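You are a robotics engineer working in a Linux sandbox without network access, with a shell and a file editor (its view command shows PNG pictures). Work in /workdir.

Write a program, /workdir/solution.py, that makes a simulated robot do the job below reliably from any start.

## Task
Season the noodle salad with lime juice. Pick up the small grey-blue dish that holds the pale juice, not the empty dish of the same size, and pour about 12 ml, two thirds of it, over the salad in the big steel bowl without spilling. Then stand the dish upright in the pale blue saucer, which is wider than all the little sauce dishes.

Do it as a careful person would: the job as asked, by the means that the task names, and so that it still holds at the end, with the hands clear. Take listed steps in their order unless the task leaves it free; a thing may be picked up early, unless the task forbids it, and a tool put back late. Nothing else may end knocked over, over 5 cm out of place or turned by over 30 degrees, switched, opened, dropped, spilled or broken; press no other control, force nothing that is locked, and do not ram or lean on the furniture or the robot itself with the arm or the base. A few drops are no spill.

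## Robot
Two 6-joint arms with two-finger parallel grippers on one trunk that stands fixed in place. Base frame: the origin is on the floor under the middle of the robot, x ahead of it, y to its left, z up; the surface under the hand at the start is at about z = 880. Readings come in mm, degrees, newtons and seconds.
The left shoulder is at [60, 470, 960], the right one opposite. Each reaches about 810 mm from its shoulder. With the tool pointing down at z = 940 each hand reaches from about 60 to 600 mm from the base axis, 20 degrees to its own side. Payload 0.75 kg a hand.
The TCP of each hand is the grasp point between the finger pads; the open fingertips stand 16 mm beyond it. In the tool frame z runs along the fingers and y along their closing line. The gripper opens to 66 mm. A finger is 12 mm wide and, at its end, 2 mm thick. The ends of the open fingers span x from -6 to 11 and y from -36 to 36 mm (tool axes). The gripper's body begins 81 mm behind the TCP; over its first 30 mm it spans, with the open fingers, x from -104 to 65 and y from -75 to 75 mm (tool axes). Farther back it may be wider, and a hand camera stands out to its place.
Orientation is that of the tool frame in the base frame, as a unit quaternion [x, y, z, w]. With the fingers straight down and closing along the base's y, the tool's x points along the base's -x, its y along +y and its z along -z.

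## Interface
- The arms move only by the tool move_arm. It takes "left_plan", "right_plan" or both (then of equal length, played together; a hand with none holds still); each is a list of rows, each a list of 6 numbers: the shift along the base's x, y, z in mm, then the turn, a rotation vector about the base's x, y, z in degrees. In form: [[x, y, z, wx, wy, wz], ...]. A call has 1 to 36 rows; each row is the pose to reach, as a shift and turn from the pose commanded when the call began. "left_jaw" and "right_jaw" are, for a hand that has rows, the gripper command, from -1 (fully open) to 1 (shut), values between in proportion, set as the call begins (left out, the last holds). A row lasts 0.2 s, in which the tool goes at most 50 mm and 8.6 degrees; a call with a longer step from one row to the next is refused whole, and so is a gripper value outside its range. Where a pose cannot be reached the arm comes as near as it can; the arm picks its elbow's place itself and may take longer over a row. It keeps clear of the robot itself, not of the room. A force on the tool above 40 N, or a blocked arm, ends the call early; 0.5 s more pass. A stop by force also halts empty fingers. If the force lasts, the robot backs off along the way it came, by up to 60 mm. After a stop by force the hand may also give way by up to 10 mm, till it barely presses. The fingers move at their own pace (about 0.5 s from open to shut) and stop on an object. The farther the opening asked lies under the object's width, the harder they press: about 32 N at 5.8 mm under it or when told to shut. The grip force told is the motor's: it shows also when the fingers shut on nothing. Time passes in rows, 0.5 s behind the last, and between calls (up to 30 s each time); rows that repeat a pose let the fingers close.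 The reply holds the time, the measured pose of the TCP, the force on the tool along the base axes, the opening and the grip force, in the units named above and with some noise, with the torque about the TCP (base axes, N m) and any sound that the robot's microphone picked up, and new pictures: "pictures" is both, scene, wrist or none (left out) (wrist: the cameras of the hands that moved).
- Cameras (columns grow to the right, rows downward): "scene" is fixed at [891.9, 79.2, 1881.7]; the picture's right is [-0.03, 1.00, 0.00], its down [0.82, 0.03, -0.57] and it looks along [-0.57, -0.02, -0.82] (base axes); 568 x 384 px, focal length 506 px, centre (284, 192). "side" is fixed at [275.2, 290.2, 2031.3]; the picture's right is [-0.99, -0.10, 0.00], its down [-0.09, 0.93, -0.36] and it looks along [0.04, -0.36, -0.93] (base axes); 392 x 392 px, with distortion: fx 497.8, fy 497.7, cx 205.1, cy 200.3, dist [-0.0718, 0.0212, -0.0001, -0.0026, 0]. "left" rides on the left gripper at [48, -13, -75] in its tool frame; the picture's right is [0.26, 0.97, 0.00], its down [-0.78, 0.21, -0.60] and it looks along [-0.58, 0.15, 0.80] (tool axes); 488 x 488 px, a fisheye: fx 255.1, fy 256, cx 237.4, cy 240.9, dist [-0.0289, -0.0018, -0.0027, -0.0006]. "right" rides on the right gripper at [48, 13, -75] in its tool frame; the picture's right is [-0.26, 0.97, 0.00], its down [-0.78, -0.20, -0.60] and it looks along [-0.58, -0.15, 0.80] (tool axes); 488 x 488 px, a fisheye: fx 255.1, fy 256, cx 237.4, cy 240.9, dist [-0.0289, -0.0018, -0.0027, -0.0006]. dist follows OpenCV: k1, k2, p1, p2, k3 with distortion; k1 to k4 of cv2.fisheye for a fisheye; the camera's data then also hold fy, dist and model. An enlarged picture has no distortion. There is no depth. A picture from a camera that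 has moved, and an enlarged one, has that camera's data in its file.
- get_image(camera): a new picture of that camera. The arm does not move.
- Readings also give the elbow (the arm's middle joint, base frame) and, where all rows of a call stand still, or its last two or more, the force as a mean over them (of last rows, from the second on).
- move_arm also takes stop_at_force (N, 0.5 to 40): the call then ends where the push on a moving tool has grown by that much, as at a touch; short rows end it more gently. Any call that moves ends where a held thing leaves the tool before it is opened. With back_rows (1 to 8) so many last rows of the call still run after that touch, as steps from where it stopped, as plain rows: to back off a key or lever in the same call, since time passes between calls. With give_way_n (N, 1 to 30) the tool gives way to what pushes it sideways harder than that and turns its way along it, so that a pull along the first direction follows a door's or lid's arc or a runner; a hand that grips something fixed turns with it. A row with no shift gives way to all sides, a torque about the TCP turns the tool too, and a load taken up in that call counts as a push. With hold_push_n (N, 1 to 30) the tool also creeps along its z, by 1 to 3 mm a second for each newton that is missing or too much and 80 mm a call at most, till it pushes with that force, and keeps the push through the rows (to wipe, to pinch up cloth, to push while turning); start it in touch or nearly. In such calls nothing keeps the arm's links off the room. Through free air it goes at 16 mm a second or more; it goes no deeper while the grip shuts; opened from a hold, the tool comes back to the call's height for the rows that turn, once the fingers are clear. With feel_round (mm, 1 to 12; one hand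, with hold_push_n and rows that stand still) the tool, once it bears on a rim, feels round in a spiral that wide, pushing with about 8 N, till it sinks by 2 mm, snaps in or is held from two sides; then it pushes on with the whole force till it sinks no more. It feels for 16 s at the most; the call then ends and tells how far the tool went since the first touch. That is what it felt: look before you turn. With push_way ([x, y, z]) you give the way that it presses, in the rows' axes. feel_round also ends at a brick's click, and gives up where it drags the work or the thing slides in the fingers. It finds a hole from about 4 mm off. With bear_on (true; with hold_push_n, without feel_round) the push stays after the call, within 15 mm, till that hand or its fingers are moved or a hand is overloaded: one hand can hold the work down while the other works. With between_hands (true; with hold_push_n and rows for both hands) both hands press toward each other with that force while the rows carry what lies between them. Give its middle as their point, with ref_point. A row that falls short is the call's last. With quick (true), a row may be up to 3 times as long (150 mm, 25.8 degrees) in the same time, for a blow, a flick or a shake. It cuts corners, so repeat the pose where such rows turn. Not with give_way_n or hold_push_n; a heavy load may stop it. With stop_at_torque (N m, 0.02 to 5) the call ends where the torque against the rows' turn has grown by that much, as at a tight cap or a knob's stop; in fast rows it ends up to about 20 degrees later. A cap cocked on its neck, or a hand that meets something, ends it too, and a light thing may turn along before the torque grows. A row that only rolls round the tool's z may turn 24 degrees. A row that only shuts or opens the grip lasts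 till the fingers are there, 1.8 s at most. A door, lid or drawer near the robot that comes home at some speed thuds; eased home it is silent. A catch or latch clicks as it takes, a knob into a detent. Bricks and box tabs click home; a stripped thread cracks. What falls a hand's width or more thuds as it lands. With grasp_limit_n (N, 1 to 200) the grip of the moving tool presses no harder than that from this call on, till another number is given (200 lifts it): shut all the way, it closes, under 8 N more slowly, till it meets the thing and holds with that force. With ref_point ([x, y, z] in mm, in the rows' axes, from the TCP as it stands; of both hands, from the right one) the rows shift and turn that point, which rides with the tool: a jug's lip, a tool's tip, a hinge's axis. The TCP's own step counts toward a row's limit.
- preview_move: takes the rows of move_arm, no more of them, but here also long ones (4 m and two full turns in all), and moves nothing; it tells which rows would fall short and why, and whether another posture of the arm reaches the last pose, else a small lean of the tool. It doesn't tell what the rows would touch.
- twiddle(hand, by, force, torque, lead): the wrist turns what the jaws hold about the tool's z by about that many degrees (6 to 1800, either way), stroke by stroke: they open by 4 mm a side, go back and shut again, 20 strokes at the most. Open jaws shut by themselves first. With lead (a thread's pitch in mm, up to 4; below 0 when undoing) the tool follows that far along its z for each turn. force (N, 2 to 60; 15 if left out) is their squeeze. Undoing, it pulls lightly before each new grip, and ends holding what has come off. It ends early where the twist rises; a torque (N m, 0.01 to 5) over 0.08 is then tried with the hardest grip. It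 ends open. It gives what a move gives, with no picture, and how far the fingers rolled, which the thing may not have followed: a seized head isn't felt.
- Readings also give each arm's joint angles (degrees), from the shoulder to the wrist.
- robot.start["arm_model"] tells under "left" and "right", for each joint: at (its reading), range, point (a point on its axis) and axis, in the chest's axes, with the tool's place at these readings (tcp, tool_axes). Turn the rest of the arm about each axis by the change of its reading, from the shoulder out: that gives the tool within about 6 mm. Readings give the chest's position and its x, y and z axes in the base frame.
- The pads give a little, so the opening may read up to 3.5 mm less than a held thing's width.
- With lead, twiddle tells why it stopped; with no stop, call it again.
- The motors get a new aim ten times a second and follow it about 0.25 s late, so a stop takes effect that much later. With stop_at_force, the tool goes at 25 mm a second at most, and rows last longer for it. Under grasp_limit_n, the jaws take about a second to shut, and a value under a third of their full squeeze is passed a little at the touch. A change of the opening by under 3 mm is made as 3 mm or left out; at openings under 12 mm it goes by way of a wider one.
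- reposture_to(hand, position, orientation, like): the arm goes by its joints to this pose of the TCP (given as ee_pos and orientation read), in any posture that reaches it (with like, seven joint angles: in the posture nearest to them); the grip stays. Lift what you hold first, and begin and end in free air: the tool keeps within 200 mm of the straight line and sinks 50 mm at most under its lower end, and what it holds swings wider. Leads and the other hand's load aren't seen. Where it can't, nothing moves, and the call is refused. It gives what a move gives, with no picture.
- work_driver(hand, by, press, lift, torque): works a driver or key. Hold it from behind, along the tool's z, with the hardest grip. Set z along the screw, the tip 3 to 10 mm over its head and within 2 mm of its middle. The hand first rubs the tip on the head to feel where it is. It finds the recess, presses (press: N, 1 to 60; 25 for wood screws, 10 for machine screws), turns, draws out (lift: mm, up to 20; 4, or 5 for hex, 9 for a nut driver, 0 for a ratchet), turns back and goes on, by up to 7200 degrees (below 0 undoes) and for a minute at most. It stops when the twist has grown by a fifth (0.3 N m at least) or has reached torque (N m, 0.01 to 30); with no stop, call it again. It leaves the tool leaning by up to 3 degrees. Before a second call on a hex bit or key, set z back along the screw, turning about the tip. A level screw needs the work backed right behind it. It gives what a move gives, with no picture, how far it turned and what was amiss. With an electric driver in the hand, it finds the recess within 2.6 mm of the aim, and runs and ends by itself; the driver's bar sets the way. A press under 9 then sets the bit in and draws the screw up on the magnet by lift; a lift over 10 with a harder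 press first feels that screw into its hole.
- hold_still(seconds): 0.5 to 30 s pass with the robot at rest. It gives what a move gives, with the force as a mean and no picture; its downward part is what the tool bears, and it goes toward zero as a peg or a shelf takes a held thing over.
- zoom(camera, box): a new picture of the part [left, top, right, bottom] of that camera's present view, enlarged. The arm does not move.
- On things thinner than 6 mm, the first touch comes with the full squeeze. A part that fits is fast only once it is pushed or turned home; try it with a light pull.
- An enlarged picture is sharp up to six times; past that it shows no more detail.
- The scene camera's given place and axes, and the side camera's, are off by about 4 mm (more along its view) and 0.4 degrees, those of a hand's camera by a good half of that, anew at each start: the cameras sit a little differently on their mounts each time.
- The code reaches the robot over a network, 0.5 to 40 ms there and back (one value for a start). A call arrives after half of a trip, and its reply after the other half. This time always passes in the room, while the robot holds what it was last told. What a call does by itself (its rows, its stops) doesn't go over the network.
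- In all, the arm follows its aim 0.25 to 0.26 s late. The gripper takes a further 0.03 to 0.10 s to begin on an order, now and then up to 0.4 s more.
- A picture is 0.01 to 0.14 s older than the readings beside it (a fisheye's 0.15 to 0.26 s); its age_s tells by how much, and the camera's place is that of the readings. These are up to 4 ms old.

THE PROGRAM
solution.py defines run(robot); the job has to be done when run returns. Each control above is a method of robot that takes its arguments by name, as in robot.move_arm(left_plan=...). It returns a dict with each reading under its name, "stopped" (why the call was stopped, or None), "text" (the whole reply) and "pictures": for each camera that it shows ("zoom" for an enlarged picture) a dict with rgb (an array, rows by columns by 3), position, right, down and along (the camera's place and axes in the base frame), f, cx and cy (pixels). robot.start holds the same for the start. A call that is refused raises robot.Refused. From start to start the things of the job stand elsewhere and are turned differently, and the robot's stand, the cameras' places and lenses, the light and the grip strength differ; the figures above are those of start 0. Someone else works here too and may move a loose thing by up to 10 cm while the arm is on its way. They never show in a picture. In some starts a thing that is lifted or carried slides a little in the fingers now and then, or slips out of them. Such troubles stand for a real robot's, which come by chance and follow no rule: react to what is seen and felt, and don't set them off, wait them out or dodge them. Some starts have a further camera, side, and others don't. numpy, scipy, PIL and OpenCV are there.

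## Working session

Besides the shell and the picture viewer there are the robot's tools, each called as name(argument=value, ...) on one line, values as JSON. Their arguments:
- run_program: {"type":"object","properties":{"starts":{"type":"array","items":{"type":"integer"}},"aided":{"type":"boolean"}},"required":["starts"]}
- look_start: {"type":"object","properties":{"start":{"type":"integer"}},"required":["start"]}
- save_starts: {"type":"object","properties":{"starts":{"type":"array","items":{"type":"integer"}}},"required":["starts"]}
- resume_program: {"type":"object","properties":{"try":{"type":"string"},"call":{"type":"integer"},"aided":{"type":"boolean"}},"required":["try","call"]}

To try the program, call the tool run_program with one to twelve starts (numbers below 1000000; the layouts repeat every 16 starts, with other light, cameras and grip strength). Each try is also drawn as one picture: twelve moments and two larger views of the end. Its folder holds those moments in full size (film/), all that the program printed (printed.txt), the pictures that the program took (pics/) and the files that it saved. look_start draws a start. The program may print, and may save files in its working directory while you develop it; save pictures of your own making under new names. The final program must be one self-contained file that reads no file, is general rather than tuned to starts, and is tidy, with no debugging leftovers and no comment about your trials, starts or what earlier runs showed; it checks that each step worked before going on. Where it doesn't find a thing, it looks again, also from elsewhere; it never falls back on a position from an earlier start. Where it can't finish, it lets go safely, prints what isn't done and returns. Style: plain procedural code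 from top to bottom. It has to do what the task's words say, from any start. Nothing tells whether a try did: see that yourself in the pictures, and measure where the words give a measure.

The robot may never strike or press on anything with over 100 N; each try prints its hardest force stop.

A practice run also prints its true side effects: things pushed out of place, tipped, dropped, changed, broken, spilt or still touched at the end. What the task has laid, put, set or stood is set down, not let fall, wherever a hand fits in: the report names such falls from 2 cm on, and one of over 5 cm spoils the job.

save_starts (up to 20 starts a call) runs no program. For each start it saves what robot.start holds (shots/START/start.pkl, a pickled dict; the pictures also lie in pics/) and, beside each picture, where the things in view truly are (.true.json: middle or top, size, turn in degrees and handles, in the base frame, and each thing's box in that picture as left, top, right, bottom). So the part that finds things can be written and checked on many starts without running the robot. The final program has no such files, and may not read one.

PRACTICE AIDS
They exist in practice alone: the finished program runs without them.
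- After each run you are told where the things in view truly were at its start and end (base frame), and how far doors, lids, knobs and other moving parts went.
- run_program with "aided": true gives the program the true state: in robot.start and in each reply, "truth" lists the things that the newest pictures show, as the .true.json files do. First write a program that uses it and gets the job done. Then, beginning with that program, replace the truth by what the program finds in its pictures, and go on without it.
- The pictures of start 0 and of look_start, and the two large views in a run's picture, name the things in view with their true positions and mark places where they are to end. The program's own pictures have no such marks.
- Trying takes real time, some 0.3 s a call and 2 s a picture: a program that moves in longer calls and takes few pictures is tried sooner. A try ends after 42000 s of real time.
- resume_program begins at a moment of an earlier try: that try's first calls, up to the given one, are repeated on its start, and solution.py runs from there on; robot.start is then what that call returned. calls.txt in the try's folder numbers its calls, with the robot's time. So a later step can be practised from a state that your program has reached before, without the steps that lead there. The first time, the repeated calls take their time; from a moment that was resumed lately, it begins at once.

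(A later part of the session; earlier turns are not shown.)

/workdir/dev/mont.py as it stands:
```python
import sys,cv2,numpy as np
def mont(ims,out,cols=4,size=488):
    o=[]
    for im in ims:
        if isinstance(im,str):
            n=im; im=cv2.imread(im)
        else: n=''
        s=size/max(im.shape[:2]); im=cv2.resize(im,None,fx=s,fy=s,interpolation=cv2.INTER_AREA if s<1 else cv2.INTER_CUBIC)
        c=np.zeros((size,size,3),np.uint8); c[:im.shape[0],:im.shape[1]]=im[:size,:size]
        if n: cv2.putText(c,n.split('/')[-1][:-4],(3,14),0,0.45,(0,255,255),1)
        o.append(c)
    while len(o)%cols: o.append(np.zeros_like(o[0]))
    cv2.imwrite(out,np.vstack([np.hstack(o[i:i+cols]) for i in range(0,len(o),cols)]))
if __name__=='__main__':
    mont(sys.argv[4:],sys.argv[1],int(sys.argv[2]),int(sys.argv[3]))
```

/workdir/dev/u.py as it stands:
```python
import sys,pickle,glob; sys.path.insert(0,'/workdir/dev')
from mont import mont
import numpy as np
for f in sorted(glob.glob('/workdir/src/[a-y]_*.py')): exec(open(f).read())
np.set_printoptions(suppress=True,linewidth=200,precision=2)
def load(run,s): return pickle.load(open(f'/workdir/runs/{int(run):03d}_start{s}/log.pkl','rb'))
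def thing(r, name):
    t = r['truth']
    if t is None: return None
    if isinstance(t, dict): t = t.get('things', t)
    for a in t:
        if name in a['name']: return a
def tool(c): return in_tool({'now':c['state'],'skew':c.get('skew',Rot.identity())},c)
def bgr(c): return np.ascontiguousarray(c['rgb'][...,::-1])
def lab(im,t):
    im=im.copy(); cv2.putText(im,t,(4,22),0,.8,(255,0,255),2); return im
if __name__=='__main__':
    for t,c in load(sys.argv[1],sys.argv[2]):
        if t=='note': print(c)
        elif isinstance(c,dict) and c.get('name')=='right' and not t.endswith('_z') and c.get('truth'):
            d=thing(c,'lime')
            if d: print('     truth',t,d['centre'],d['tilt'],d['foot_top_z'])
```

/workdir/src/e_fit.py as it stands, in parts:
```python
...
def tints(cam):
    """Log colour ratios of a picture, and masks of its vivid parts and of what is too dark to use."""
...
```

run_program(starts=[16,19,20,22,32,35,36,38], aided=true)

```text
start 16: the program ran to its end; ended at 119 s after 107 calls; force stops 0; side effects: none; picture: runs/014_start16/film.png
truly, at the start (base frame, mm): grey-blue dish of lime juice middle [340.0, -212.0, 893.0], turned 140.0 degrees; big steel salad bowl middle [360.0, 20.0, 929.0], turned -90.0 degrees; saucer top [555.0, -269.0, 884.0], turned -90.0 degrees; slice of tomato middle [307.0, -58.0, 926.0], turned -90.0 degrees; crumb of minced pork middle [372.0, -62.0, 914.0], turned -87.0 degrees; crumb of minced pork middle [361.0, -57.0, 911.0], turned -86.0 degrees; strip of chilli middle [369.0, -59.0, 909.0], turned -73.0 degrees; crumb of minced pork middle [352.0, -54.0, 910.0], turned -90.0 degrees; slice of tomato middle [313.0, -32.0, 914.0], turned -92.0 degrees; strip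 of chilli middle [285.0, -26.0, 918.0], turned -78.0 degrees; pinch of chopped herbs middle [328.0, -43.0, 903.0], turned -90.0 degrees; pinch of chopped herbs middle [366.0, -46.0, 903.0], turned -90.0 degrees; crumb of minced pork middle [382.0, -43.0, 911.0], turned -90.0 degrees; slice of tomato middle [335.0, -21.0, 917.0], turned -91.0 degrees; pinch of chopped herbs middle [304.0, -24.0, 903.0], turned -90.0 degrees; pale blue saucer middle [555.0, -269.0, 891.0], turned -90.0 degrees
truly, at the end (base frame, mm): grey-blue dish of lime juice middle [552.0, -272.0, 898.0], turned 82.0 degrees; big steel salad bowl middle [360.0, 20.0, 929.0], turned -90.0 degrees; saucer top [552.0, -271.0, 884.0], turned -90.0 degrees; pale blue saucer middle [552.0, -271.0, 891.0], turned -90.0 degrees; half onion middle [634.0, -165.0, 895.0], turned -90.0 degrees; strip of chilli middle [683.0, -268.0, 896.0], turned -88.0 degrees; lilac dish of chilli strips middle [684.0, -278.0, 890.0], turned -90.0 degrees; strip of chilli middle [690.0, -271.0, 895.0], turned -89.0 degrees; strip of chilli middle [707.0, -283.0, 901.0], turned -90.0 degrees; strip of chilli middle [707.0, -287.0, 899.0], turned -91.0 degrees; crumb of minced pork middle [379.0, -59.0, 911.0], turned -85.0 degrees; half onion middle [626.0, -74.0, 895.0], turned -90.0 degrees; strip of chilli middle [374.0, -53.0, 910.0], turned -55.0 degrees; crumb of minced pork middle [369.0, -52.0, 911.0], turned -17.0 degrees; crumb of minced pork middle [363.0, -56.0, 910.0], turned -17.0 degrees; crumb of minced pork middle [386.0, -41.0, 912.0], turned -82.0 degrees
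truly, parts that move: top drawer slides from 0 (shut) to 475 (open) mm: 0 at the start, 0 to 0 on the way, 0 at the end

start 19: the program ran to its end; ended at 171 s after 125 calls; force stops 0; side effects: none; picture: runs/014_start19/film.png
truly, at the start (base frame, mm): grey-blue dish of lime juice middle [419.0, -222.0, 893.0], turned 57.0 degrees; big steel salad bowl middle [360.0, 20.0, 929.0], turned -90.0 degrees; saucer top [555.0, -269.0, 884.0], turned -90.0 degrees; slice of tomato middle [307.0, -58.0, 926.0], turned -90.0 degrees; strip of chilli middle [369.0, -59.0, 909.0], turned -73.0 degrees; slice of tomato middle [313.0, -32.0, 914.0], turned -92.0 degrees; strip of chilli middle [285.0, -26.0, 918.0], turned -78.0 degrees; pinch of chopped herbs middle [328.0, -43.0, 903.0], turned -90.0 degrees; pinch of chopped herbs middle [366.0, -46.0, 903.0], turned -90.0 degrees; slice of tomato middle [335.0, -21.0, 917.0], turned -91.0 degrees; pinch of chopped herbs middle [304.0, -24.0, 903.0], turned -90.0 degrees; pinch of chopped herbs middle [402.0, -38.0, 903.0], turned -90.0 degrees; strip of chilli middle [370.0, -14.0, 913.0], turned -83.0 degrees; pinch of chopped herbs middle [345.0, -20.0, 903.0], turned -91.0 degrees; strip of chilli middle [391.0, -6.0, 922.0], turned -90.0 degrees; pale blue saucer middle [555.0, -269.0, 891.0], turned -90.0 degrees
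truly, at the end (base frame, mm): grey-blue dish of lime juice middle [556.0, -271.0, 898.0], turned -17.0 degrees; big steel salad bowl middle [360.0, 20.0, 929.0], turned -90.0 degrees; saucer top [552.0, -271.0, 884.0], turned -89.0 degrees; pale blue saucer middle [552.0, -271.0, 891.0], turned -89.0 degrees; half onion middle [634.0, -165.0, 895.0], turned -90.0 degrees; strip of chilli middle [683.0, -268.0, 896.0], turned -88.0 degrees; lilac dish of chilli strips middle [684.0, -277.0, 890.0], turned -90.0 degrees; strip of chilli middle [690.0, -270.0, 895.0], turned -89.0 degrees; strip of chilli middle [707.0, -283.0, 901.0], turned -90.0 degrees; strip of chilli middle [707.0, -287.0, 899.0], turned -91.0 degrees; half onion middle [626.0, -74.0, 895.0], turned -90.0 degrees; pinch of chopped herbs middle [406.0, -38.0, 903.0], turned -88.0 degrees; strip of chilli middle [408.0, -30.0, 910.0], turned -151.0 degrees; pinch of chopped herbs middle [371.0, -46.0, 903.0], turned -87.0 degrees; top drawer middle [439.0, -165.0, 764.0], slid to 0.0 (shut 0.0, open 475.0); red cutting mat middle [630.0, -64.0, 881.0], turned -92.0 degrees
truly, parts that move: top drawer slides from 0 (shut) to 475 (open) mm: 0 at the start, 0 to 0 on the way, 0 at the end

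start 20: the program ran to its end; ended at 135 s after 109 calls; force stops 0; side effects: something was spilt; picture: runs/014_start20/film.png
truly, at the start (base frame, mm): grey-blue dish of lime juice middle [351.0, -346.0, 893.0], turned 131.0 degrees; big steel salad bowl middle [360.0, 20.0, 929.0], turned -90.0 degrees; saucer top [555.0, -269.0, 884.0], turned -90.0 degrees; slice of tomato middle [307.0, -58.0, 926.0], turned -90.0 degrees; slice of tomato middle [313.0, -32.0, 914.0], turned -92.0 degrees; strip of chilli middle [285.0, -26.0, 918.0], turned -78.0 degrees; pinch of chopped herbs middle [328.0, -43.0, 903.0], turned -90.0 degrees; pinch of chopped herbs middle [366.0, -46.0, 903.0], turned -90.0 degrees; slice of tomato middle [335.0, -21.0, 917.0], turned -91.0 degrees; pinch of chopped herbs middle [304.0, -24.0, 903.0], turned -90.0 degrees; pale blue saucer middle [555.0, -269.0, 891.0], turned -90.0 degrees; pinch of chopped herbs middle [345.0, -20.0, 903.0], turned -91.0 degrees; pinch of chopped herbs middle [402.0, -38.0, 903.0], turned -90.0 degrees; crumb of minced pork middle [289.0, -3.0, 910.0], turned -89.0 degrees; strip of chilli middle [370.0, -14.0, 913.0], turned -83.0 degrees; strip of chilli middle [391.0, -6.0, 922.0], turned -90.0 degrees
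truly, at the end (base frame, mm): grey-blue dish of lime juice middle [556.0, -271.0, 898.0], turned 65.0 degrees; big steel salad bowl middle [360.0, 20.0, 929.0], turned -90.0 degrees; saucer top [554.0, -270.0, 884.0], turned -91.0 degrees; pale blue saucer middle [554.0, -271.0, 891.0], turned -91.0 degrees; half onion middle [634.0, -165.0, 895.0], turned -90.0 degrees; strip of chilli middle [683.0, -268.0, 896.0], turned -88.0 degrees; lilac dish of chilli strips middle [684.0, -278.0, 890.0], turned -90.0 degrees; strip of chilli middle [690.0, -271.0, 895.0], turned -89.0 degrees; strip of chilli middle [707.0, -283.0, 901.0], turned -90.0 degrees; strip of chilli middle [707.0, -287.0, 899.0], turned -91.0 degrees; half onion middle [626.0, -74.0, 895.0], turned -90.0 degrees; pinch of chopped herbs middle [402.0, -41.0, 904.0], turned -91.0 degrees; red cutting mat middle [630.0, -64.0, 881.0], turned -92.0 degrees; pinch of chopped herbs middle [367.0, -48.0, 903.0], turned -91.0 degrees; slice of tomato middle [318.0, -57.0, 918.0], turned -74.0 degrees; pinch of chopped herbs middle [378.0, -24.0, 916.0], turned 146.0 degrees

start 22: the program ran to its end; ended at 131 s after 109 calls; force stops 0; side effects: chilli strip was pushed out of place; tomato slice was pushed out of place; chilli strip was pushed out of place; chilli strip was pushed out of place; tomato slice was pushed out of place; tomato slice was pushed out of place; picture: runs/014_start22/film.png
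truly, at the start (base frame, mm): grey-blue dish of lime juice middle [321.0, -335.0, 893.0], turned -172.0 degrees; big steel salad bowl middle [360.0, 20.0, 929.0], turned -90.0 degrees; saucer top [555.0, -269.0, 884.0], turned -90.0 degrees; slice of tomato middle [307.0, -58.0, 926.0], turned -90.0 degrees; pale blue saucer middle [555.0, -269.0, 891.0], turned -90.0 degrees; crumb of minced pork middle [372.0, -62.0, 914.0], turned -87.0 degrees; crumb of minced pork middle [361.0, -57.0, 911.0], turned -86.0 degrees; strip of chilli middle [369.0, -59.0, 909.0], turned -73.0 degrees; crumb of minced pork middle [352.0, -54.0, 910.0], turned -90.0 degrees; slice of tomato middle [313.0, -32.0, 914.0], turned -92.0 degrees; pinch of chopped herbs middle [328.0, -43.0, 903.0], turned -90.0 degrees; strip of chilli middle [285.0, -26.0, 918.0], turned -78.0 degrees; pinch of chopped herbs middle [366.0, -46.0, 903.0], turned -90.0 degrees; crumb of minced pork middle [382.0, -43.0, 911.0], turned -90.0 degrees; slice of tomato middle [335.0, -21.0, 917.0], turned -91.0 degrees; pinch of chopped herbs middle [304.0, -24.0, 903.0], turned -90.0 degrees
truly, at the end (base frame, mm): grey-blue dish of lime juice middle [553.0, -270.0, 898.0], turned 128.0 degrees; big steel salad bowl middle [360.0, 20.0, 929.0], turned -90.0 degrees; saucer top [553.0, -271.0, 884.0], turned -90.0 degrees; pale blue saucer middle [553.0, -271.0, 891.0], turned -90.0 degrees; half onion middle [634.0, -165.0, 895.0], turned -90.0 degrees; strip of chilli middle [683.0, -268.0, 896.0], turned -88.0 degrees; lilac dish of chilli strips middle [684.0, -277.0, 890.0], turned -90.0 degrees; strip of chilli middle [690.0, -270.0, 895.0], turned -89.0 degrees; strip of chilli middle [707.0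, -283.0, 901.0], turned -90.0 degrees; strip of chilli middle [707.0, -287.0, 899.0], turned -91.0 degrees; crumb of minced pork middle [401.0, -56.0, 915.0], turned -118.0 degrees; strip of chilli middle [413.0, -44.0, 910.0], turned -159.0 degrees; half onion middle [626.0, -74.0, 895.0], turned -90.0 degrees; crumb of minced pork middle [354.0, -63.0, 911.0], turned -138.0 degrees; strip of chilli middle [363.0, -54.0, 911.0], turned -93.0 degrees; pinch of chopped herbs middle [405.0, -42.0, 909.0], turned -96.0 degrees

start 32: the program ran to its end; ended at 118 s after 106 calls; force stops 0; side effects: none; picture: runs/014_start32/film.png
truly, at the start (base frame, mm): grey-blue dish of lime juice middle [340.0, -212.0, 893.0], turned 140.0 degrees; big steel salad bowl middle [360.0, 20.0, 929.0], turned -90.0 degrees; saucer top [555.0, -269.0, 884.0], turned -90.0 degrees; slice of tomato middle [307.0, -58.0, 926.0], turned -90.0 degrees; crumb of minced pork middle [372.0, -62.0, 914.0], turned -87.0 degrees; crumb of minced pork middle [361.0, -57.0, 911.0], turned -86.0 degrees; crumb of minced pork middle [352.0, -54.0, 910.0], turned -90.0 degrees; strip of chilli middle [285.0, -26.0, 918.0], turned -78.0 degrees; slice of tomato middle [313.0, -32.0, 914.0], turned -92.0 degrees; strip of chilli middle [369.0, -59.0, 909.0], turned -73.0 degrees; pinch of chopped herbs middle [328.0, -43.0, 903.0], turned -90.0 degrees; slice of tomato middle [335.0, -21.0, 917.0], turned -91.0 degrees; pinch of chopped herbs middle [366.0, -46.0, 903.0], turned -90.0 degrees; crumb of minced pork middle [382.0, -43.0, 911.0], turned -90.0 degrees; pinch of chopped herbs middle [304.0, -24.0, 903.0], turned -90.0 degrees; pinch of chopped herbs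 middle [345.0, -20.0, 903.0], turned -91.0 degrees
truly, at the end (base frame, mm): grey-blue dish of lime juice middle [555.0, -269.0, 898.0], turned 80.0 degrees; big steel salad bowl middle [360.0, 20.0, 929.0], turned -90.0 degrees; saucer top [555.0, -269.0, 884.0], turned -90.0 degrees; pale blue saucer middle [555.0, -269.0, 891.0], turned -90.0 degrees; half onion middle [634.0, -165.0, 895.0], turned -90.0 degrees; strip of chilli middle [683.0, -268.0, 896.0], turned -88.0 degrees; lilac dish of chilli strips middle [684.0, -278.0, 890.0], turned -90.0 degrees; strip of chilli middle [690.0, -271.0, 895.0], turned -89.0 degrees; strip of chilli middle [707.0, -283.0, 901.0], turned -90.0 degrees; strip of chilli middle [707.0, -287.0, 899.0], turned -91.0 degrees; half onion middle [626.0, -74.0, 895.0], turned -90.0 degrees; crumb of minced pork middle [373.0, -56.0, 911.0], turned -92.0 degrees; strip of chilli middle [369.0, -51.0, 911.0], turned -62.0 degrees; crumb of minced pork middle [376.0, -45.0, 911.0], turned -55.0 degrees; crumb of minced pork middle [363.0, -49.0, 910.0], turned -110.0 degrees; pinch of chopped herbs middle [403.0, -39.0, 903.0], turned -90.0 degrees
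truly, parts that move: top drawer slides from 0 (shut) to 475 (open) mm: 0 at the start, 0 to 0 on the way, 0 at the end

start 35: the program ran to its end; ended at 169 s after 123 calls; force stops 0; side effects: something was spilt; picture: runs/014_start35/film.png
truly, at the start (base frame, mm): grey-blue dish of lime juice middle [419.0, -222.0, 893.0], turned 57.0 degrees; big steel salad bowl middle [360.0, 20.0, 929.0], turned -90.0 degrees; saucer top [555.0, -269.0, 884.0], turned -90.0 degrees; slice of tomato middle [307.0, -58.0, 926.0], turned -90.0 degrees; strip of chilli middle [369.0, -59.0, 909.0], turned -73.0 degrees; slice of tomato middle [313.0, -32.0, 914.0], turned -92.0 degrees; strip of chilli middle [285.0, -26.0, 918.0], turned -78.0 degrees; pinch of chopped herbs middle [328.0, -43.0, 903.0], turned -90.0 degrees; pinch of chopped herbs middle [366.0, -46.0, 903.0], turned -90.0 degrees; slice of tomato middle [335.0, -21.0, 917.0], turned -91.0 degrees; pinch of chopped herbs middle [304.0, -24.0, 903.0], turned -90.0 degrees; pinch of chopped herbs middle [345.0, -20.0, 903.0], turned -91.0 degrees; pinch of chopped herbs middle [402.0, -38.0, 903.0], turned -90.0 degrees; strip of chilli middle [370.0, -14.0, 913.0], turned -83.0 degrees; pale blue saucer middle [555.0, -269.0, 891.0], turned -90.0 degrees; strip of chilli middle [391.0, -6.0, 922.0], turned -90.0 degrees
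truly, at the end (base frame, mm): grey-blue dish of lime juice middle [552.0, -271.0, 898.0], turned -19.0 degrees; big steel salad bowl middle [360.0, 20.0, 929.0], turned -90.0 degrees; saucer top [555.0, -269.0, 884.0], turned -90.0 degrees; pale blue saucer middle [555.0, -270.0, 891.0], turned -90.0 degrees; half onion middle [634.0, -165.0, 895.0], turned -90.0 degrees; strip of chilli middle [683.0, -268.0, 896.0], turned -88.0 degrees; lilac dish of chilli strips middle [684.0, -278.0, 890.0], turned -90.0 degrees; strip of chilli middle [690.0, -271.0, 895.0], turned -89.0 degrees; strip of chilli middle [707.0, -283.0, 901.0], turned -90.0 degrees; strip of chilli middle [707.0, -287.0, 899.0], turned -91.0 degrees; strip of chilli middle [403.0, -44.0, 911.0], turned 38.0 degrees; half onion middle [626.0, -74.0, 895.0], turned -90.0 degrees; pinch of chopped herbs middle [403.0, -41.0, 904.0], turned -91.0 degrees; pinch of chopped herbs middle [365.0, -47.0, 903.0], turned -92.0 degrees; strip of chilli middle [405.0, -24.0, 910.0], turned -81.0 degrees; red cutting mat middle [630.0, -64.0, 881.0], turned -92.0 degrees

start 36: the program ran to its end; ended at 134 s after 112 calls; force stops 0; side effects: none; picture: runs/014_start36/film.png
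truly, at the start (base frame, mm): grey-blue dish of lime juice middle [351.0, -346.0, 893.0], turned 131.0 degrees; big steel salad bowl middle [360.0, 20.0, 929.0], turned -90.0 degrees; saucer top [555.0, -269.0, 884.0], turned -90.0 degrees; slice of tomato middle [307.0, -58.0, 926.0], turned -90.0 degrees; slice of tomato middle [313.0, -32.0, 914.0], turned -92.0 degrees; strip of chilli middle [285.0, -26.0, 918.0], turned -78.0 degrees; pinch of chopped herbs middle [328.0, -43.0, 903.0], turned -90.0 degrees; pinch of chopped herbs middle [366.0, -46.0, 903.0], turned -90.0 degrees; slice of tomato middle [335.0, -21.0, 917.0], turned -91.0 degrees; pinch of chopped herbs middle [304.0, -24.0, 903.0], turned -90.0 degrees; pale blue saucer middle [555.0, -269.0, 891.0], turned -90.0 degrees; pinch of chopped herbs middle [345.0, -20.0, 903.0], turned -91.0 degrees; crumb of minced pork middle [289.0, -3.0, 910.0], turned -89.0 degrees; pinch of chopped herbs middle [402.0, -38.0, 903.0], turned -90.0 degrees; strip of chilli middle [370.0, -14.0, 913.0], turned -83.0 degrees; strip of chilli middle [391.0, -6.0, 922.0], turned -90.0 degrees
truly, at the end (base frame, mm): grey-blue dish of lime juice middle [553.0, -270.0, 898.0], turned 68.0 degrees; big steel salad bowl middle [360.0, 20.0, 929.0], turned -90.0 degrees; saucer top [554.0, -270.0, 884.0], turned -90.0 degrees; pale blue saucer middle [554.0, -270.0, 891.0], turned -90.0 degrees; strip of chilli middle [683.0, -268.0, 896.0], turned -88.0 degrees; half onion middle [634.0, -165.0, 895.0], turned -90.0 degrees; lilac dish of chilli strips middle [684.0, -277.0, 890.0], turned -90.0 degrees; strip of chilli middle [690.0, -270.0, 895.0], turned -89.0 degrees; strip of chilli middle [707.0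, -283.0, 901.0], turned -90.0 degrees; strip of chilli middle [707.0, -287.0, 899.0], turned -91.0 degrees; strip of chilli middle [362.0, -68.0, 916.0], turned -12.0 degrees; half onion middle [626.0, -74.0, 895.0], turned -90.0 degrees; pinch of chopped herbs middle [402.0, -41.0, 904.0], turned -92.0 degrees; pinch of chopped herbs middle [367.0, -45.0, 910.0], turned -95.0 degrees; red cutting mat middle [630.0, -64.0, 881.0], turned -92.0 degrees; pinch of chopped herbs middle [423.0, -15.0, 903.0], turned -93.0 degrees

start 38: the program ran to its end; ended at 136 s after 114 calls; force stops 0; side effects: none; picture: runs/014_start38/film.png
truly, at the start (base frame, mm): grey-blue dish of lime juice middle [321.0, -335.0, 893.0], turned -172.0 degrees; big steel salad bowl middle [360.0, 20.0, 929.0], turned -90.0 degrees; saucer top [555.0, -269.0, 884.0], turned -90.0 degrees; slice of tomato middle [307.0, -58.0, 926.0], turned -90.0 degrees; crumb of minced pork middle [372.0, -62.0, 914.0], turned -87.0 degrees; crumb of minced pork middle [361.0, -57.0, 911.0], turned -86.0 degrees; strip of chilli middle [369.0, -59.0, 909.0], turned -73.0 degrees; crumb of minced pork middle [352.0, -54.0, 910.0], turned -90.0 degrees; pale blue saucer middle [555.0, -269.0, 891.0], turned -90.0 degrees; slice of tomato middle [313.0, -32.0, 914.0], turned -92.0 degrees; strip of chilli middle [285.0, -26.0, 918.0], turned -78.0 degrees; pinch of chopped herbs middle [328.0, -43.0, 903.0], turned -90.0 degrees; pinch of chopped herbs middle [366.0, -46.0, 903.0], turned -90.0 degrees; crumb of minced pork middle [382.0, -43.0, 911.0], turned -90.0 degrees; slice of tomato middle [335.0, -21.0, 917.0], turned -91.0 degrees
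truly, at the end (base frame, mm): grey-blue dish of lime juice middle [555.0, -270.0, 898.0], turned 125.0 degrees; big steel salad bowl middle [360.0, 20.0, 929.0], turned -90.0 degrees; saucer top [553.0, -271.0, 884.0], turned -91.0 degrees; pale blue saucer middle [553.0, -271.0, 891.0], turned -91.0 degrees; half onion middle [634.0, -165.0, 895.0], turned -90.0 degrees; strip of chilli middle [683.0, -268.0, 896.0], turned -88.0 degrees; lilac dish of chilli strips middle [684.0, -278.0, 890.0], turned -90.0 degrees; strip of chilli middle [690.0, -271.0, 895.0], turned -89.0 degrees; strip of chilli middle [707.0, -283.0, 901.0], turned -90.0 degrees; strip of chilli middle [707.0, -287.0, 899.0], turned -91.0 degrees; half onion middle [626.0, -74.0, 895.0], turned -90.0 degrees; crumb of minced pork middle [370.0, -60.0, 911.0], turned -87.0 degrees; strip of chilli middle [366.0, -54.0, 910.0], turned -62.0 degrees; crumb of minced pork middle [376.0, -45.0, 911.0], turned -76.0 degrees; pinch of chopped herbs middle [402.0, -41.0, 904.0], turned -93.0 degrees; crumb of minced pork middle [359.0, -52.0, 910.0], turned -112.0 degrees
```

```bash
cd /workdir/dev; python3 y2.py 14; python3 s.py 14 | grep -v "^   !" | cut -c1-200 | grep -E "==|depth|tilt"; python3 - <<'E'
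from u import *
o=[]
for s in (16,32,19,35,20,36,22,38):
    L=load(14,s); g=lambda k:[c for t,c in L if t==k][-1]
    o.append(lab(bgr(g('free_z')),f'{s}')); o.append(lab(bgr(g('end_bowl')),f'{s}'))
mont(o,'m.png',4,390)
E
```

```text
16 variant fast n12 mean 8 [28 18 10  8  7] other ['42illi', '14illi', '11pork'] top 35.9 LEFT [0.3 5.2 1.4] of 21.1
19 variant slow n14 mean 8 [29 23 21 14  7] other ['18erbs', '17illi', '14erbs'] top 35.7 LEFT [6.1 6.3 6.3] of 21.3
20 variant drizzle n12 mean 5 [13  9  7  6  6] other ['56illi', '24illi', '21illi'] top 36.4 LEFT [0.  1.4 4. ] of 21.3
22 variant centre n12 mean 15 [26 22 21 19 19] other ['89illi', '30illi', '29illi'] top 34.4 LEFT [11.3 11.3 11.3] of 21.1
32 variant fast n12 mean 8 [17 17  8  8  8] other ['36pork', '21illi', '18pork'] top 36.1 LEFT [7.1 6.5 6.5] of 21.1
35 variant slow n15 mean 7 [15 13 11  9  8] other ['36illi', '23illi', '22illi'] top 34.4 LEFT [1. 0. 0.] of 21.3
36 variant drizzle n15 mean 2 [8 7 4 2 1] other ['39illi', '12pork', '8illi'] top 36.5 LEFT [6.2 6.2 5.9] of 21.3
38 variant centre n16 mean 8 [32 24 15 13 10] other ['26illi', '26illi', '25illi'] top 36.4 LEFT [6.7 6.9 7.1] of 21.5
== 14/16 
  depth sh18 in17 ti17 le17 pr16 do18 16
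  tilt 2/1 11/12 15/17 36/36 2/4 | minq 0.43 | locs 6
== 14/19 
  depth sh15 in14 ti15 le16 pr14 do16
  tilt 1/1 11/12 16/17 19/19 21/21 23/23 25/25 28/28 29/29 31/31 33/33 36/35 2/1 | minq 0.37 | locs 6
== 14/20 
  depth sh18 in18 ti18 le18 pr18 do16 18
  tilt 1/1 12/12 16/17 23/23 22/24 26/28 29/31 32/34 36/38 1/4 | minq 0.52 | locs 6
== 14/22 
  depth sh18 in18 ti18 le18 pr18 do16 18
  tilt 0/0 11/12 18/18 20/20 22/22 27/27 30/29 33/32 34/34 2/5 | minq 0.38 | locs 6
== 14/32 
  depth sh20 in19 ti18 le18 pr18 do18
  tilt 2/1 10/12 18/19 36/36 1/5 | minq 0.22 | locs 6
== 14/35 
  depth sh19 in18 ti17 12 le11 pr7 do5
  tilt 0/1 12/13 17/17 19/19 21/21 23/23 25/25 26/26 30/29 30/30 34/33 34/34 1/1 | minq 0.41 | locs 6
== 14/36 
  depth sh17 in16 ti17 le16 pr17 do17
  tilt 0/1 11/11 18/17 20/20 23/23 26/26 29/29 32/32 36/35 1/1 | minq 0.4 | locs 6
== 14/38 
  depth sh16 in15 ti16 le16 pr15 do17
  tilt 0/0 11/11 17/17 20/20 22/24 25/27 29/31 34/34 36/35 2/2 | minq 0.42 | locs 6
```

View /workdir/dev/m.png

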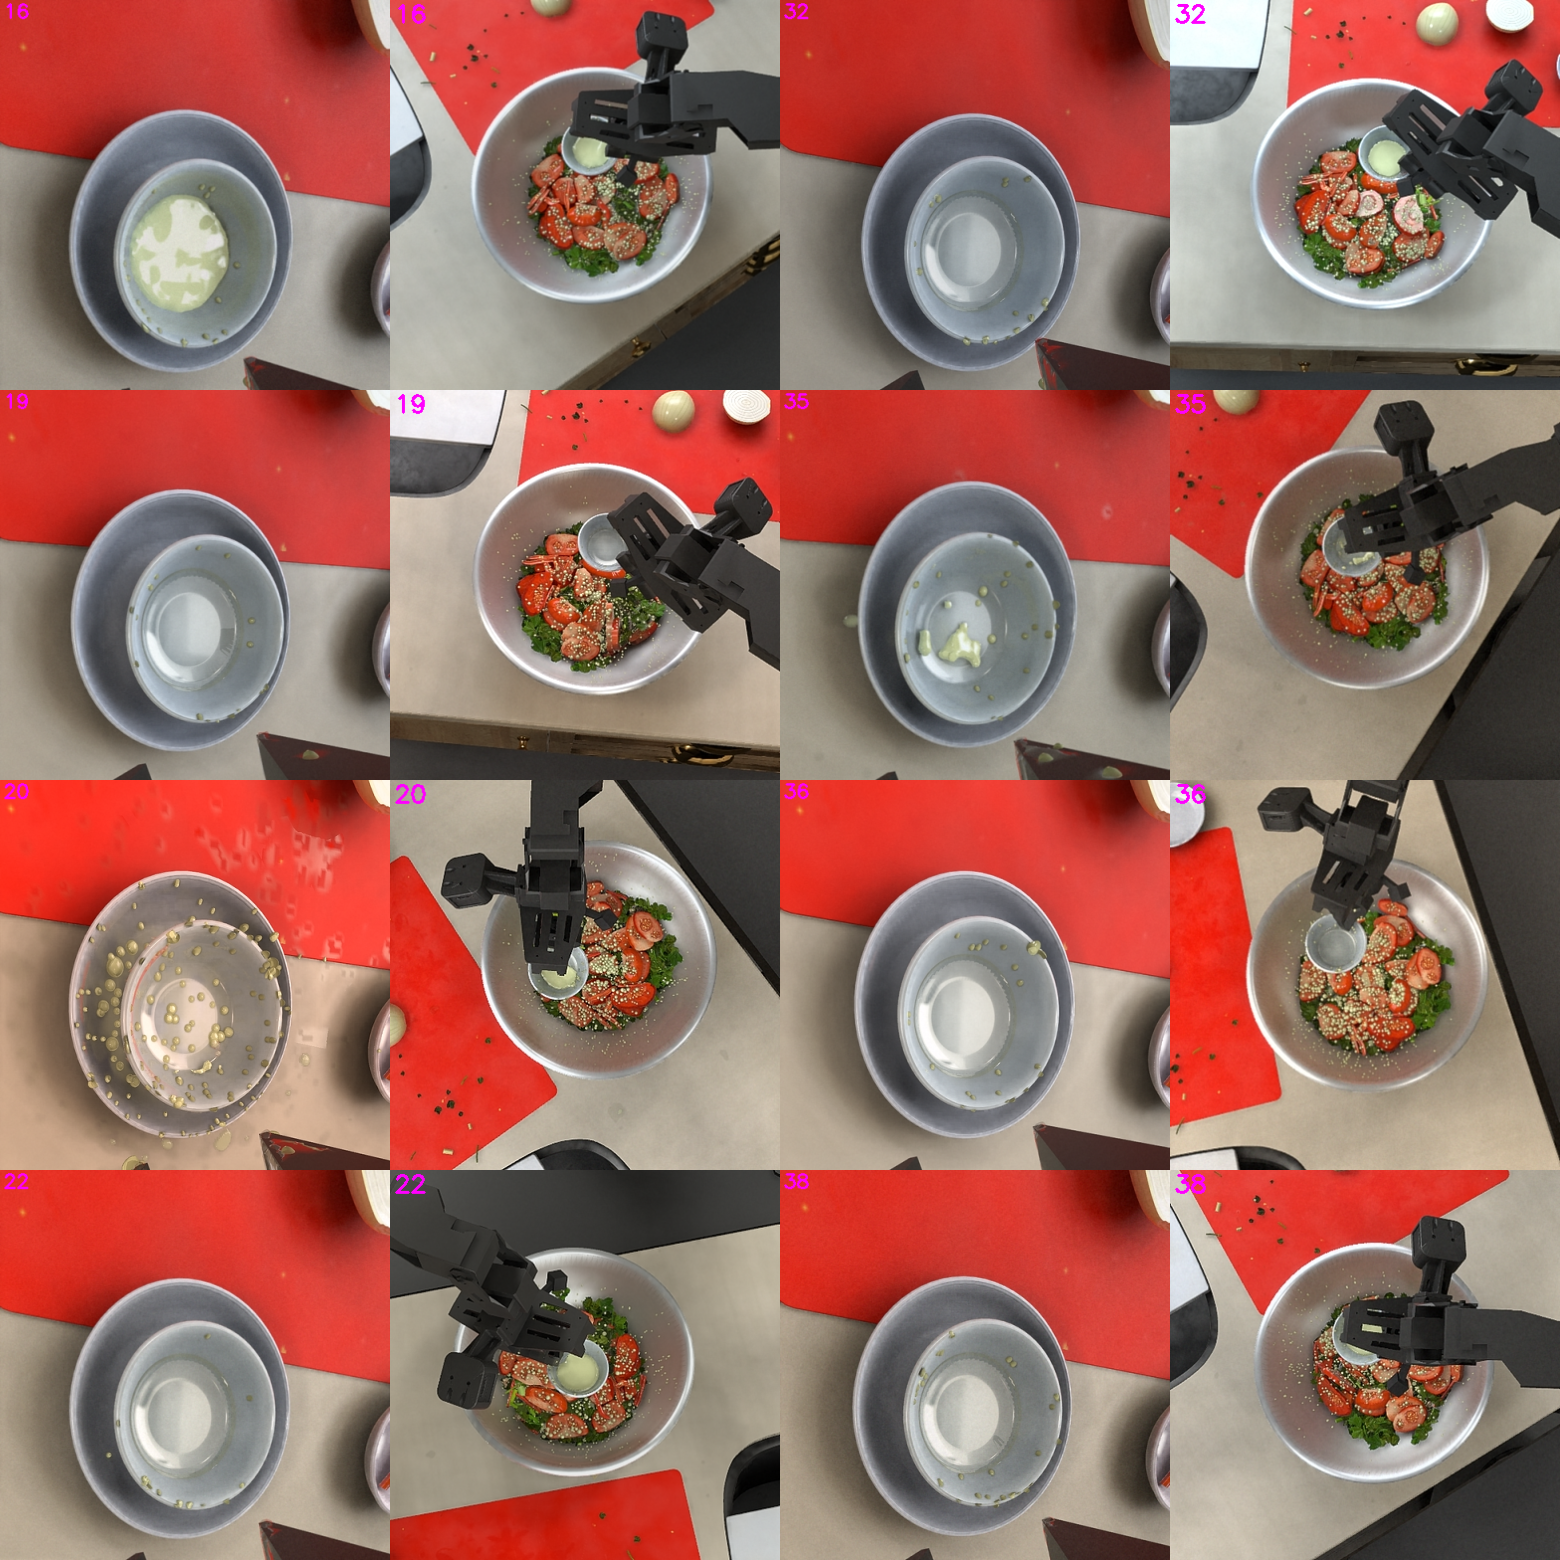

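```bash
cd /workdir/dev && cat > y3.py <<'E'
from u import *
def gap(run,s):
    L=load(run,s); out=[]
    for t,c in L:
        if t=='tip' and c.get('truth') and thing(c,'lime'):
            d=thing(c,'lime'); a=np.radians(d['tilt']); low=d['centre'][2]-13.5*np.cos(a)-22*np.sin(a)
            near=[(x['foot_top_z'][1],x['name'][-6:]) for x in c['truth'] if 'centre' in x and 'dish' not in x['name'] and 'bowl' not in x['name'] and np.linalg.norm((np.array(x['centre'])-d['centre'])[:2])<40]
            top=max(near) if near else (0,'')
            out.append(f"{d['tilt']}:{low:.0f}/{top[0]:.0f}{top[1][-2:]}")
    print(run,s,*out[1:])
if __name__=='__main__':
    for a in sys.argv[1:]: gap(*a.split('/'))
E
python3 y3.py 14/22 14/38 14/20 14/16 14/32 14/19 14/35 14/36 11/5 11/8 11/7 13/2; python3 s.py 14 | grep -o "juice \[[^]]*\]" | paste -s; python3 - <<'E'
from u import *
def A(c): return {'now':c['state'],'skew':c['skew'],'dish':c['dish']}
o=[]
for run,s in ((14,22),(14,38),(14,32),(13,2),(14,19),(11,8)):
    L=load(run,s); Z=[c for t,c in L if t=='left_z'] or [c for t,c in L if t=='tip_z']; c=Z[-1]; n=tool(c)
    g=tints(n)['green']; im=np.clip((g-np.median(g[180:300,150:300]))*900+128,0,255).astype(np.uint8)
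    o.append(lab(bgr(c),str(s))); o.append(cv2.cvtColor(im,cv2.COLOR_GRAY2BGR))
mont(o[0::2]+o[1::2],'m.png',6,300)
E
```

```text
14 22 12:952/938bs 18:940/929li 20:937/924to 22:939/924to 27:947/924to 29:940/924to 32:942/936to 34:942/939to 5:953/939to
14 38 11:949/938bs 17:941/924to 20:942/924to 24:942/929li 27:942/925li 31:942/939to 34:945/924to 35:935/924to 2:959/939bs
14 20 12:949/938bs 17:942/938bs 23:939/927to 24:940/927to 28:939/927li 31:941/927li 34:941/925to 38:935/934bs 4:966/924to
14 16 12:959/938bs 17:944/938bs 36:948/941bs 4:951/937bs
14 32 12:959/938bs 19:946/938bs 36:947/937bs 5:951/937bs
14 19 12:953/938bs 17:943/938bs 19:940/938bs 21:943/938bs 23:941/938bs 25:939/937bs 28:945/937bs 29:943/937bs 31:939/938bs 33:939/956to 35:940/956to 1:955/956to
14 35 13:947/938bs 17:940/938bs 19:942/938bs 21:940/938bs 23:945/938bs 25:942/938bs 26:940/937bs 29:941/937bs 30:939/937bs 33:942/939bs 34:942/939bs 1:954/938bs
14 36 11:951/938bs 17:940/938bs 20:941/938bs 23:943/927to 26:941/929li 29:942/927to 32:934/925to 35:943/934bs 1:963/938bs
11 5 12:949/938bs 18:943/938bs 21:940/938bs 24:940/938bs 27:944/938bs 30:941/937bs 4:955/937bs 2:955/937bs 0:962/937bs
11 8 12:944/938bs 17:938/938bs 20:938/938bs 23:942/938bs 26:940/939bs 30:943/937bs 33:938/937bs 1:971/937bs 1:974/937bs 0:976/937bs
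11 7 12:946/938bs 17:940/938bs 20:939/938bs 23:942/938bs 27:940/938bs 30:938/938bs 31:939/937bs 2:965/937bs 1:959/937bs 1:973/937bs
13 2 12:946/938bs 18:937/938bs 21:944/938bs 25:942/938bs 28:942/938bs 31:939/938bs 34:942/939bs 37:940/937bs 2:963/937bs
juice [3.549, 0.067]	juice [3.276, 0.087]	juice [7.381, 0.036]	juice [6.887, 0.035]	juice [10.266, 0.013]	juice [3.067, 0.03]	juice [7.892, 0.039]	juice [7.434, 0.039]	juice [7.086, 0.032]	juice [6.703, 0.029]	juice [1.229, 0.055]	juice [0.002, 0.063]	juice [6.263, 0.027]	juice [6.027, 0.028]	juice [6.493, 0.031]	juice [6.576, 0.027]
```

View /workdir/dev/m.png

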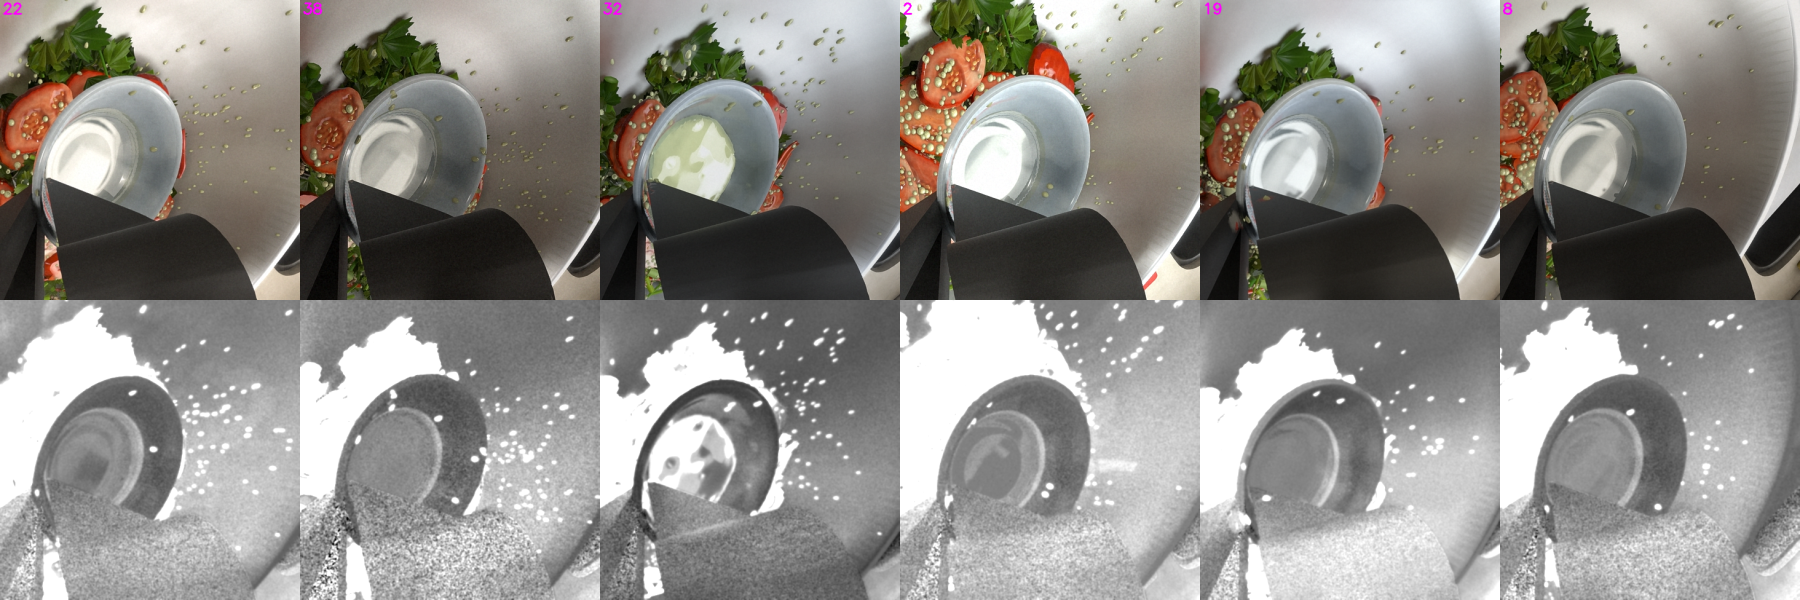

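```bash
cd /workdir/dev && python3 - <<'E'
from u import *
o=[]
for s in (20,35):
    L=load(14,s); Z=[(t,c) for t,c in L if t in('tip_z','left_z','presaucer_z','down_z','free_z')]
    k=[i for i,(t,c) in enumerate(Z) if t=='left_z'][0]
    idx=[k-2,k+2,k+3,k+4,k+5,k+6,k+7] if s==20 else [k-5,k-4,k-3,k-2,k+2,k+4,k+7]
    for i in idx: o.append(lab(bgr(Z[i][1]),f"{s} {Z[i][0][:4]} {Z[i][1]['state']['time_s']}"))
mont(o,'m.png',7,270)
for run,s in ((14,22),(14,16),(14,32),(14,20),(13,5)):
    N=[c for t,c in load(run,s) if t=='note']; print(s,[n.strip()[-16:] for n in N if n.startswith('  bowl')][-3:])
E
python3 u.py 14 35 | grep -E "tip C" | cut -c1-80 | awk '{print $(NF-2)}' | paste -s; python3 u.py 14 20 | grep -v -E "coarse|fine" | tail -22 | cut -c1-130
```

```text
22 [' tilt 0.5 q 0.50', ' tilt 2.7 q 0.47', ' tilt 3.5 q 0.40']
16 [' tilt 1.7 q 0.48', ' tilt 1.9 q 0.44', ' tilt 4.1 q 0.43']
32 [' tilt 1.4 q 0.33', ' tilt 2.3 q 0.45', ' tilt 0.5 q 0.22']
20 [' tilt 5.2 q 0.55', ' tilt 1.1 q 0.53', ' tilt 3.5 q 0.61']
5 [' tilt 0.6 q 0.51', ' tilt 0.4 q 0.49', ' tilt 7.1 q 0.33']
17.2	12.3	12.1	11.9	11.6	11.5	11.2	11.7	11.7	11.8	11.5	12.3	11.2
t 116.5 move [ 529.2 -286.9  934.8] err [-0.   0.5  0.3 -0.2  0.1  0. ] F [3.0, -0.5, 5.9] w 3.1 
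     truth down [555.0, -270.0, 925.0] 0 [912.0, 939.0]
  down C [ 2.1 27.9 14.1] n [-0.013  0.445 -0.896] q 0.74 depth 16.0 w 3.1
  refit [-0.4  0.4  0.7] q 1.00
t 118.9 move [ 527.2 -286.7  923.5] err [-0.6  0.4 -0.4 -0.  -0.2 -0.2] F [3.0, 2.3, 6.1] w 3.1 
     truth down [552.0, -270.0, 914.0] 1 [900.0, 928.0]
  down C [ 2.6 27.  11.6] n [-0.019  0.441 -0.898] q 0.77 depth 18.4 w 3.1
  refit [ 0.3  0.2 -0.4] q 0.93
t 121.7 move [ 530.8 -285.8  913.5] err [ 0.4 -1.7 -1.5  0.1  0.3  0. ] F [-13.6, -5.1, 0.2] w 3.1 
  down 6 at [ 0.4 -1.7  4.4]
t 123.2 move [ 530.8 -285.8  910.5] err [ 1.8 -1.3  0.8 -0.4 -0.2 -0.1] F [0.9, 0.1, 6.5] w 3.1 
  down 3 at [ 1.8 -1.3  3.8]
t 124.7 move [ 530.8 -285.8  907.5] err [ 1.1 -0.5  0.2  0.1 -0.3 -0.3] F [5.1, 1.6, 7.5] w 3.1 
  down 0 at [ 1.1 -0.6  0.4]
t 127.5 jaws 13 {'grasp_limit_n': 5} w 12.9 f 0.0 p [532.2, -286.9, 907.8] 
t 130.0 move [ 521.6 -290.3  930.2] err [-1.4  0.5 -2.9  0.1  0.6  0.1] F [16.0, 5.4, -4.1] w 12.9 
t 132.1 move [ 498.3 -297.9  979.4] err [ 1.7 -0.1 -0.   0.  -0.2 -0. ] F [13.8, 4.1, -1.9] w 22.0 
     truth free [556.0, -271.0, 898.0] 2 [883.0, 913.0]
  END [ 2.9 -0.7  9. ] tilt 2.4 q 0.84 juice [10.266, 0.013] of 21.3
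t 134.5 move [ 500. -298. 1035.] err [-1.7  0.4 -0.1 -0.1  0.2 -0.1] F [1.0, -2.2, -8.7] w 22.0 
     truth free [556.0, -271.0, 898.0] 2 [883.0, 913.0]
  END [ 2.8 -0.6  8.9] tilt 1.9 q 0.78 juice [3.067, 0.03] of 21.3
```

View /workdir/dev/m.png

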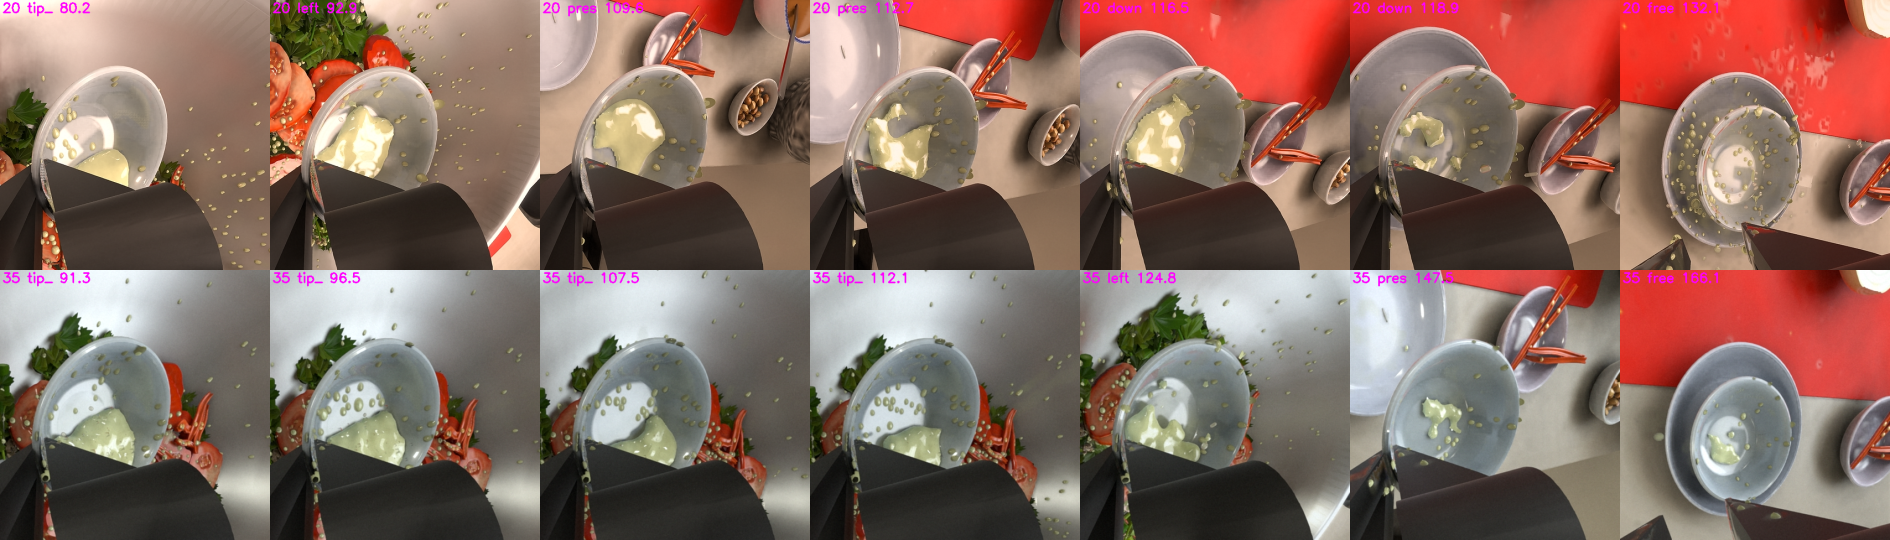

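```bash
cd /workdir/dev && python3 - <<'E'
from u import *
o=[]
for run,s in ((14,35),(14,19),(13,11)):
    L=load(run,s); Z=[c for t,c in L if t=='tip_z']
    for i in ([0,1,2,3,4,5,6,7] if run==14 else [0,1,2,3,4,5,7,8]): o.append(lab(bgr(Z[i])[90:430,40:380],f"{s} {thing(Z[i],'lime')['tilt']}"))
mont(o,'m.png',8,235)
for run,ss in ((13,(2,5,8,11)),(14,(16,32,19,35,20,36,22,38))):
  for s in ss:
    L=load(run,s); Z=[c for t,c in L if t=='left_z']; r=Z[-1]['state']; print(s,r['right_grip_force'],r['right_grip_width'],Z[-1]['dish'][0].round(1),Z[-1]['dish'][1].round(3))
E
```

```text
2 28.8 2.7 [ 2.3 27.2 14.6] [-0.01  0.44 -0.9 ]
5 24.7 2.7 [ 3.2 27.2 16.3] [-0.03  0.44 -0.9 ]
8 33.1 2.5 [ 2.6 26.9 15.2] [ 0.    0.44 -0.9 ]
11 28.3 2.6 [ 2.  27.2 12.5] [ 0.    0.44 -0.9 ]
16 19.6 3.1 [ 3.1 27.1 13.2] [-0.01  0.44 -0.9 ]
32 30.1 2.9 [ 2.5 27.1 11.7] [ 0.    0.44 -0.9 ]
19 33.1 2.6 [ 2.6 27.3 14.7] [-0.01  0.44 -0.9 ]
35 33.3 2.4 [ 2.4 27.2 18.5] [-0.01  0.44 -0.9 ]
20 27.7 3.1 [ 2.6 27.1 11.6] [ 0.01  0.44 -0.9 ]
36 33.1 3.0 [ 2.6 27.1 13.8] [ 0.01  0.44 -0.9 ]
22 24.3 2.9 [ 2.6 26.7 12.9] [ 0.01  0.44 -0.9 ]
38 28.6 2.6 [ 2.1 27.3 14.5] [ 0.    0.44 -0.9 ]
```

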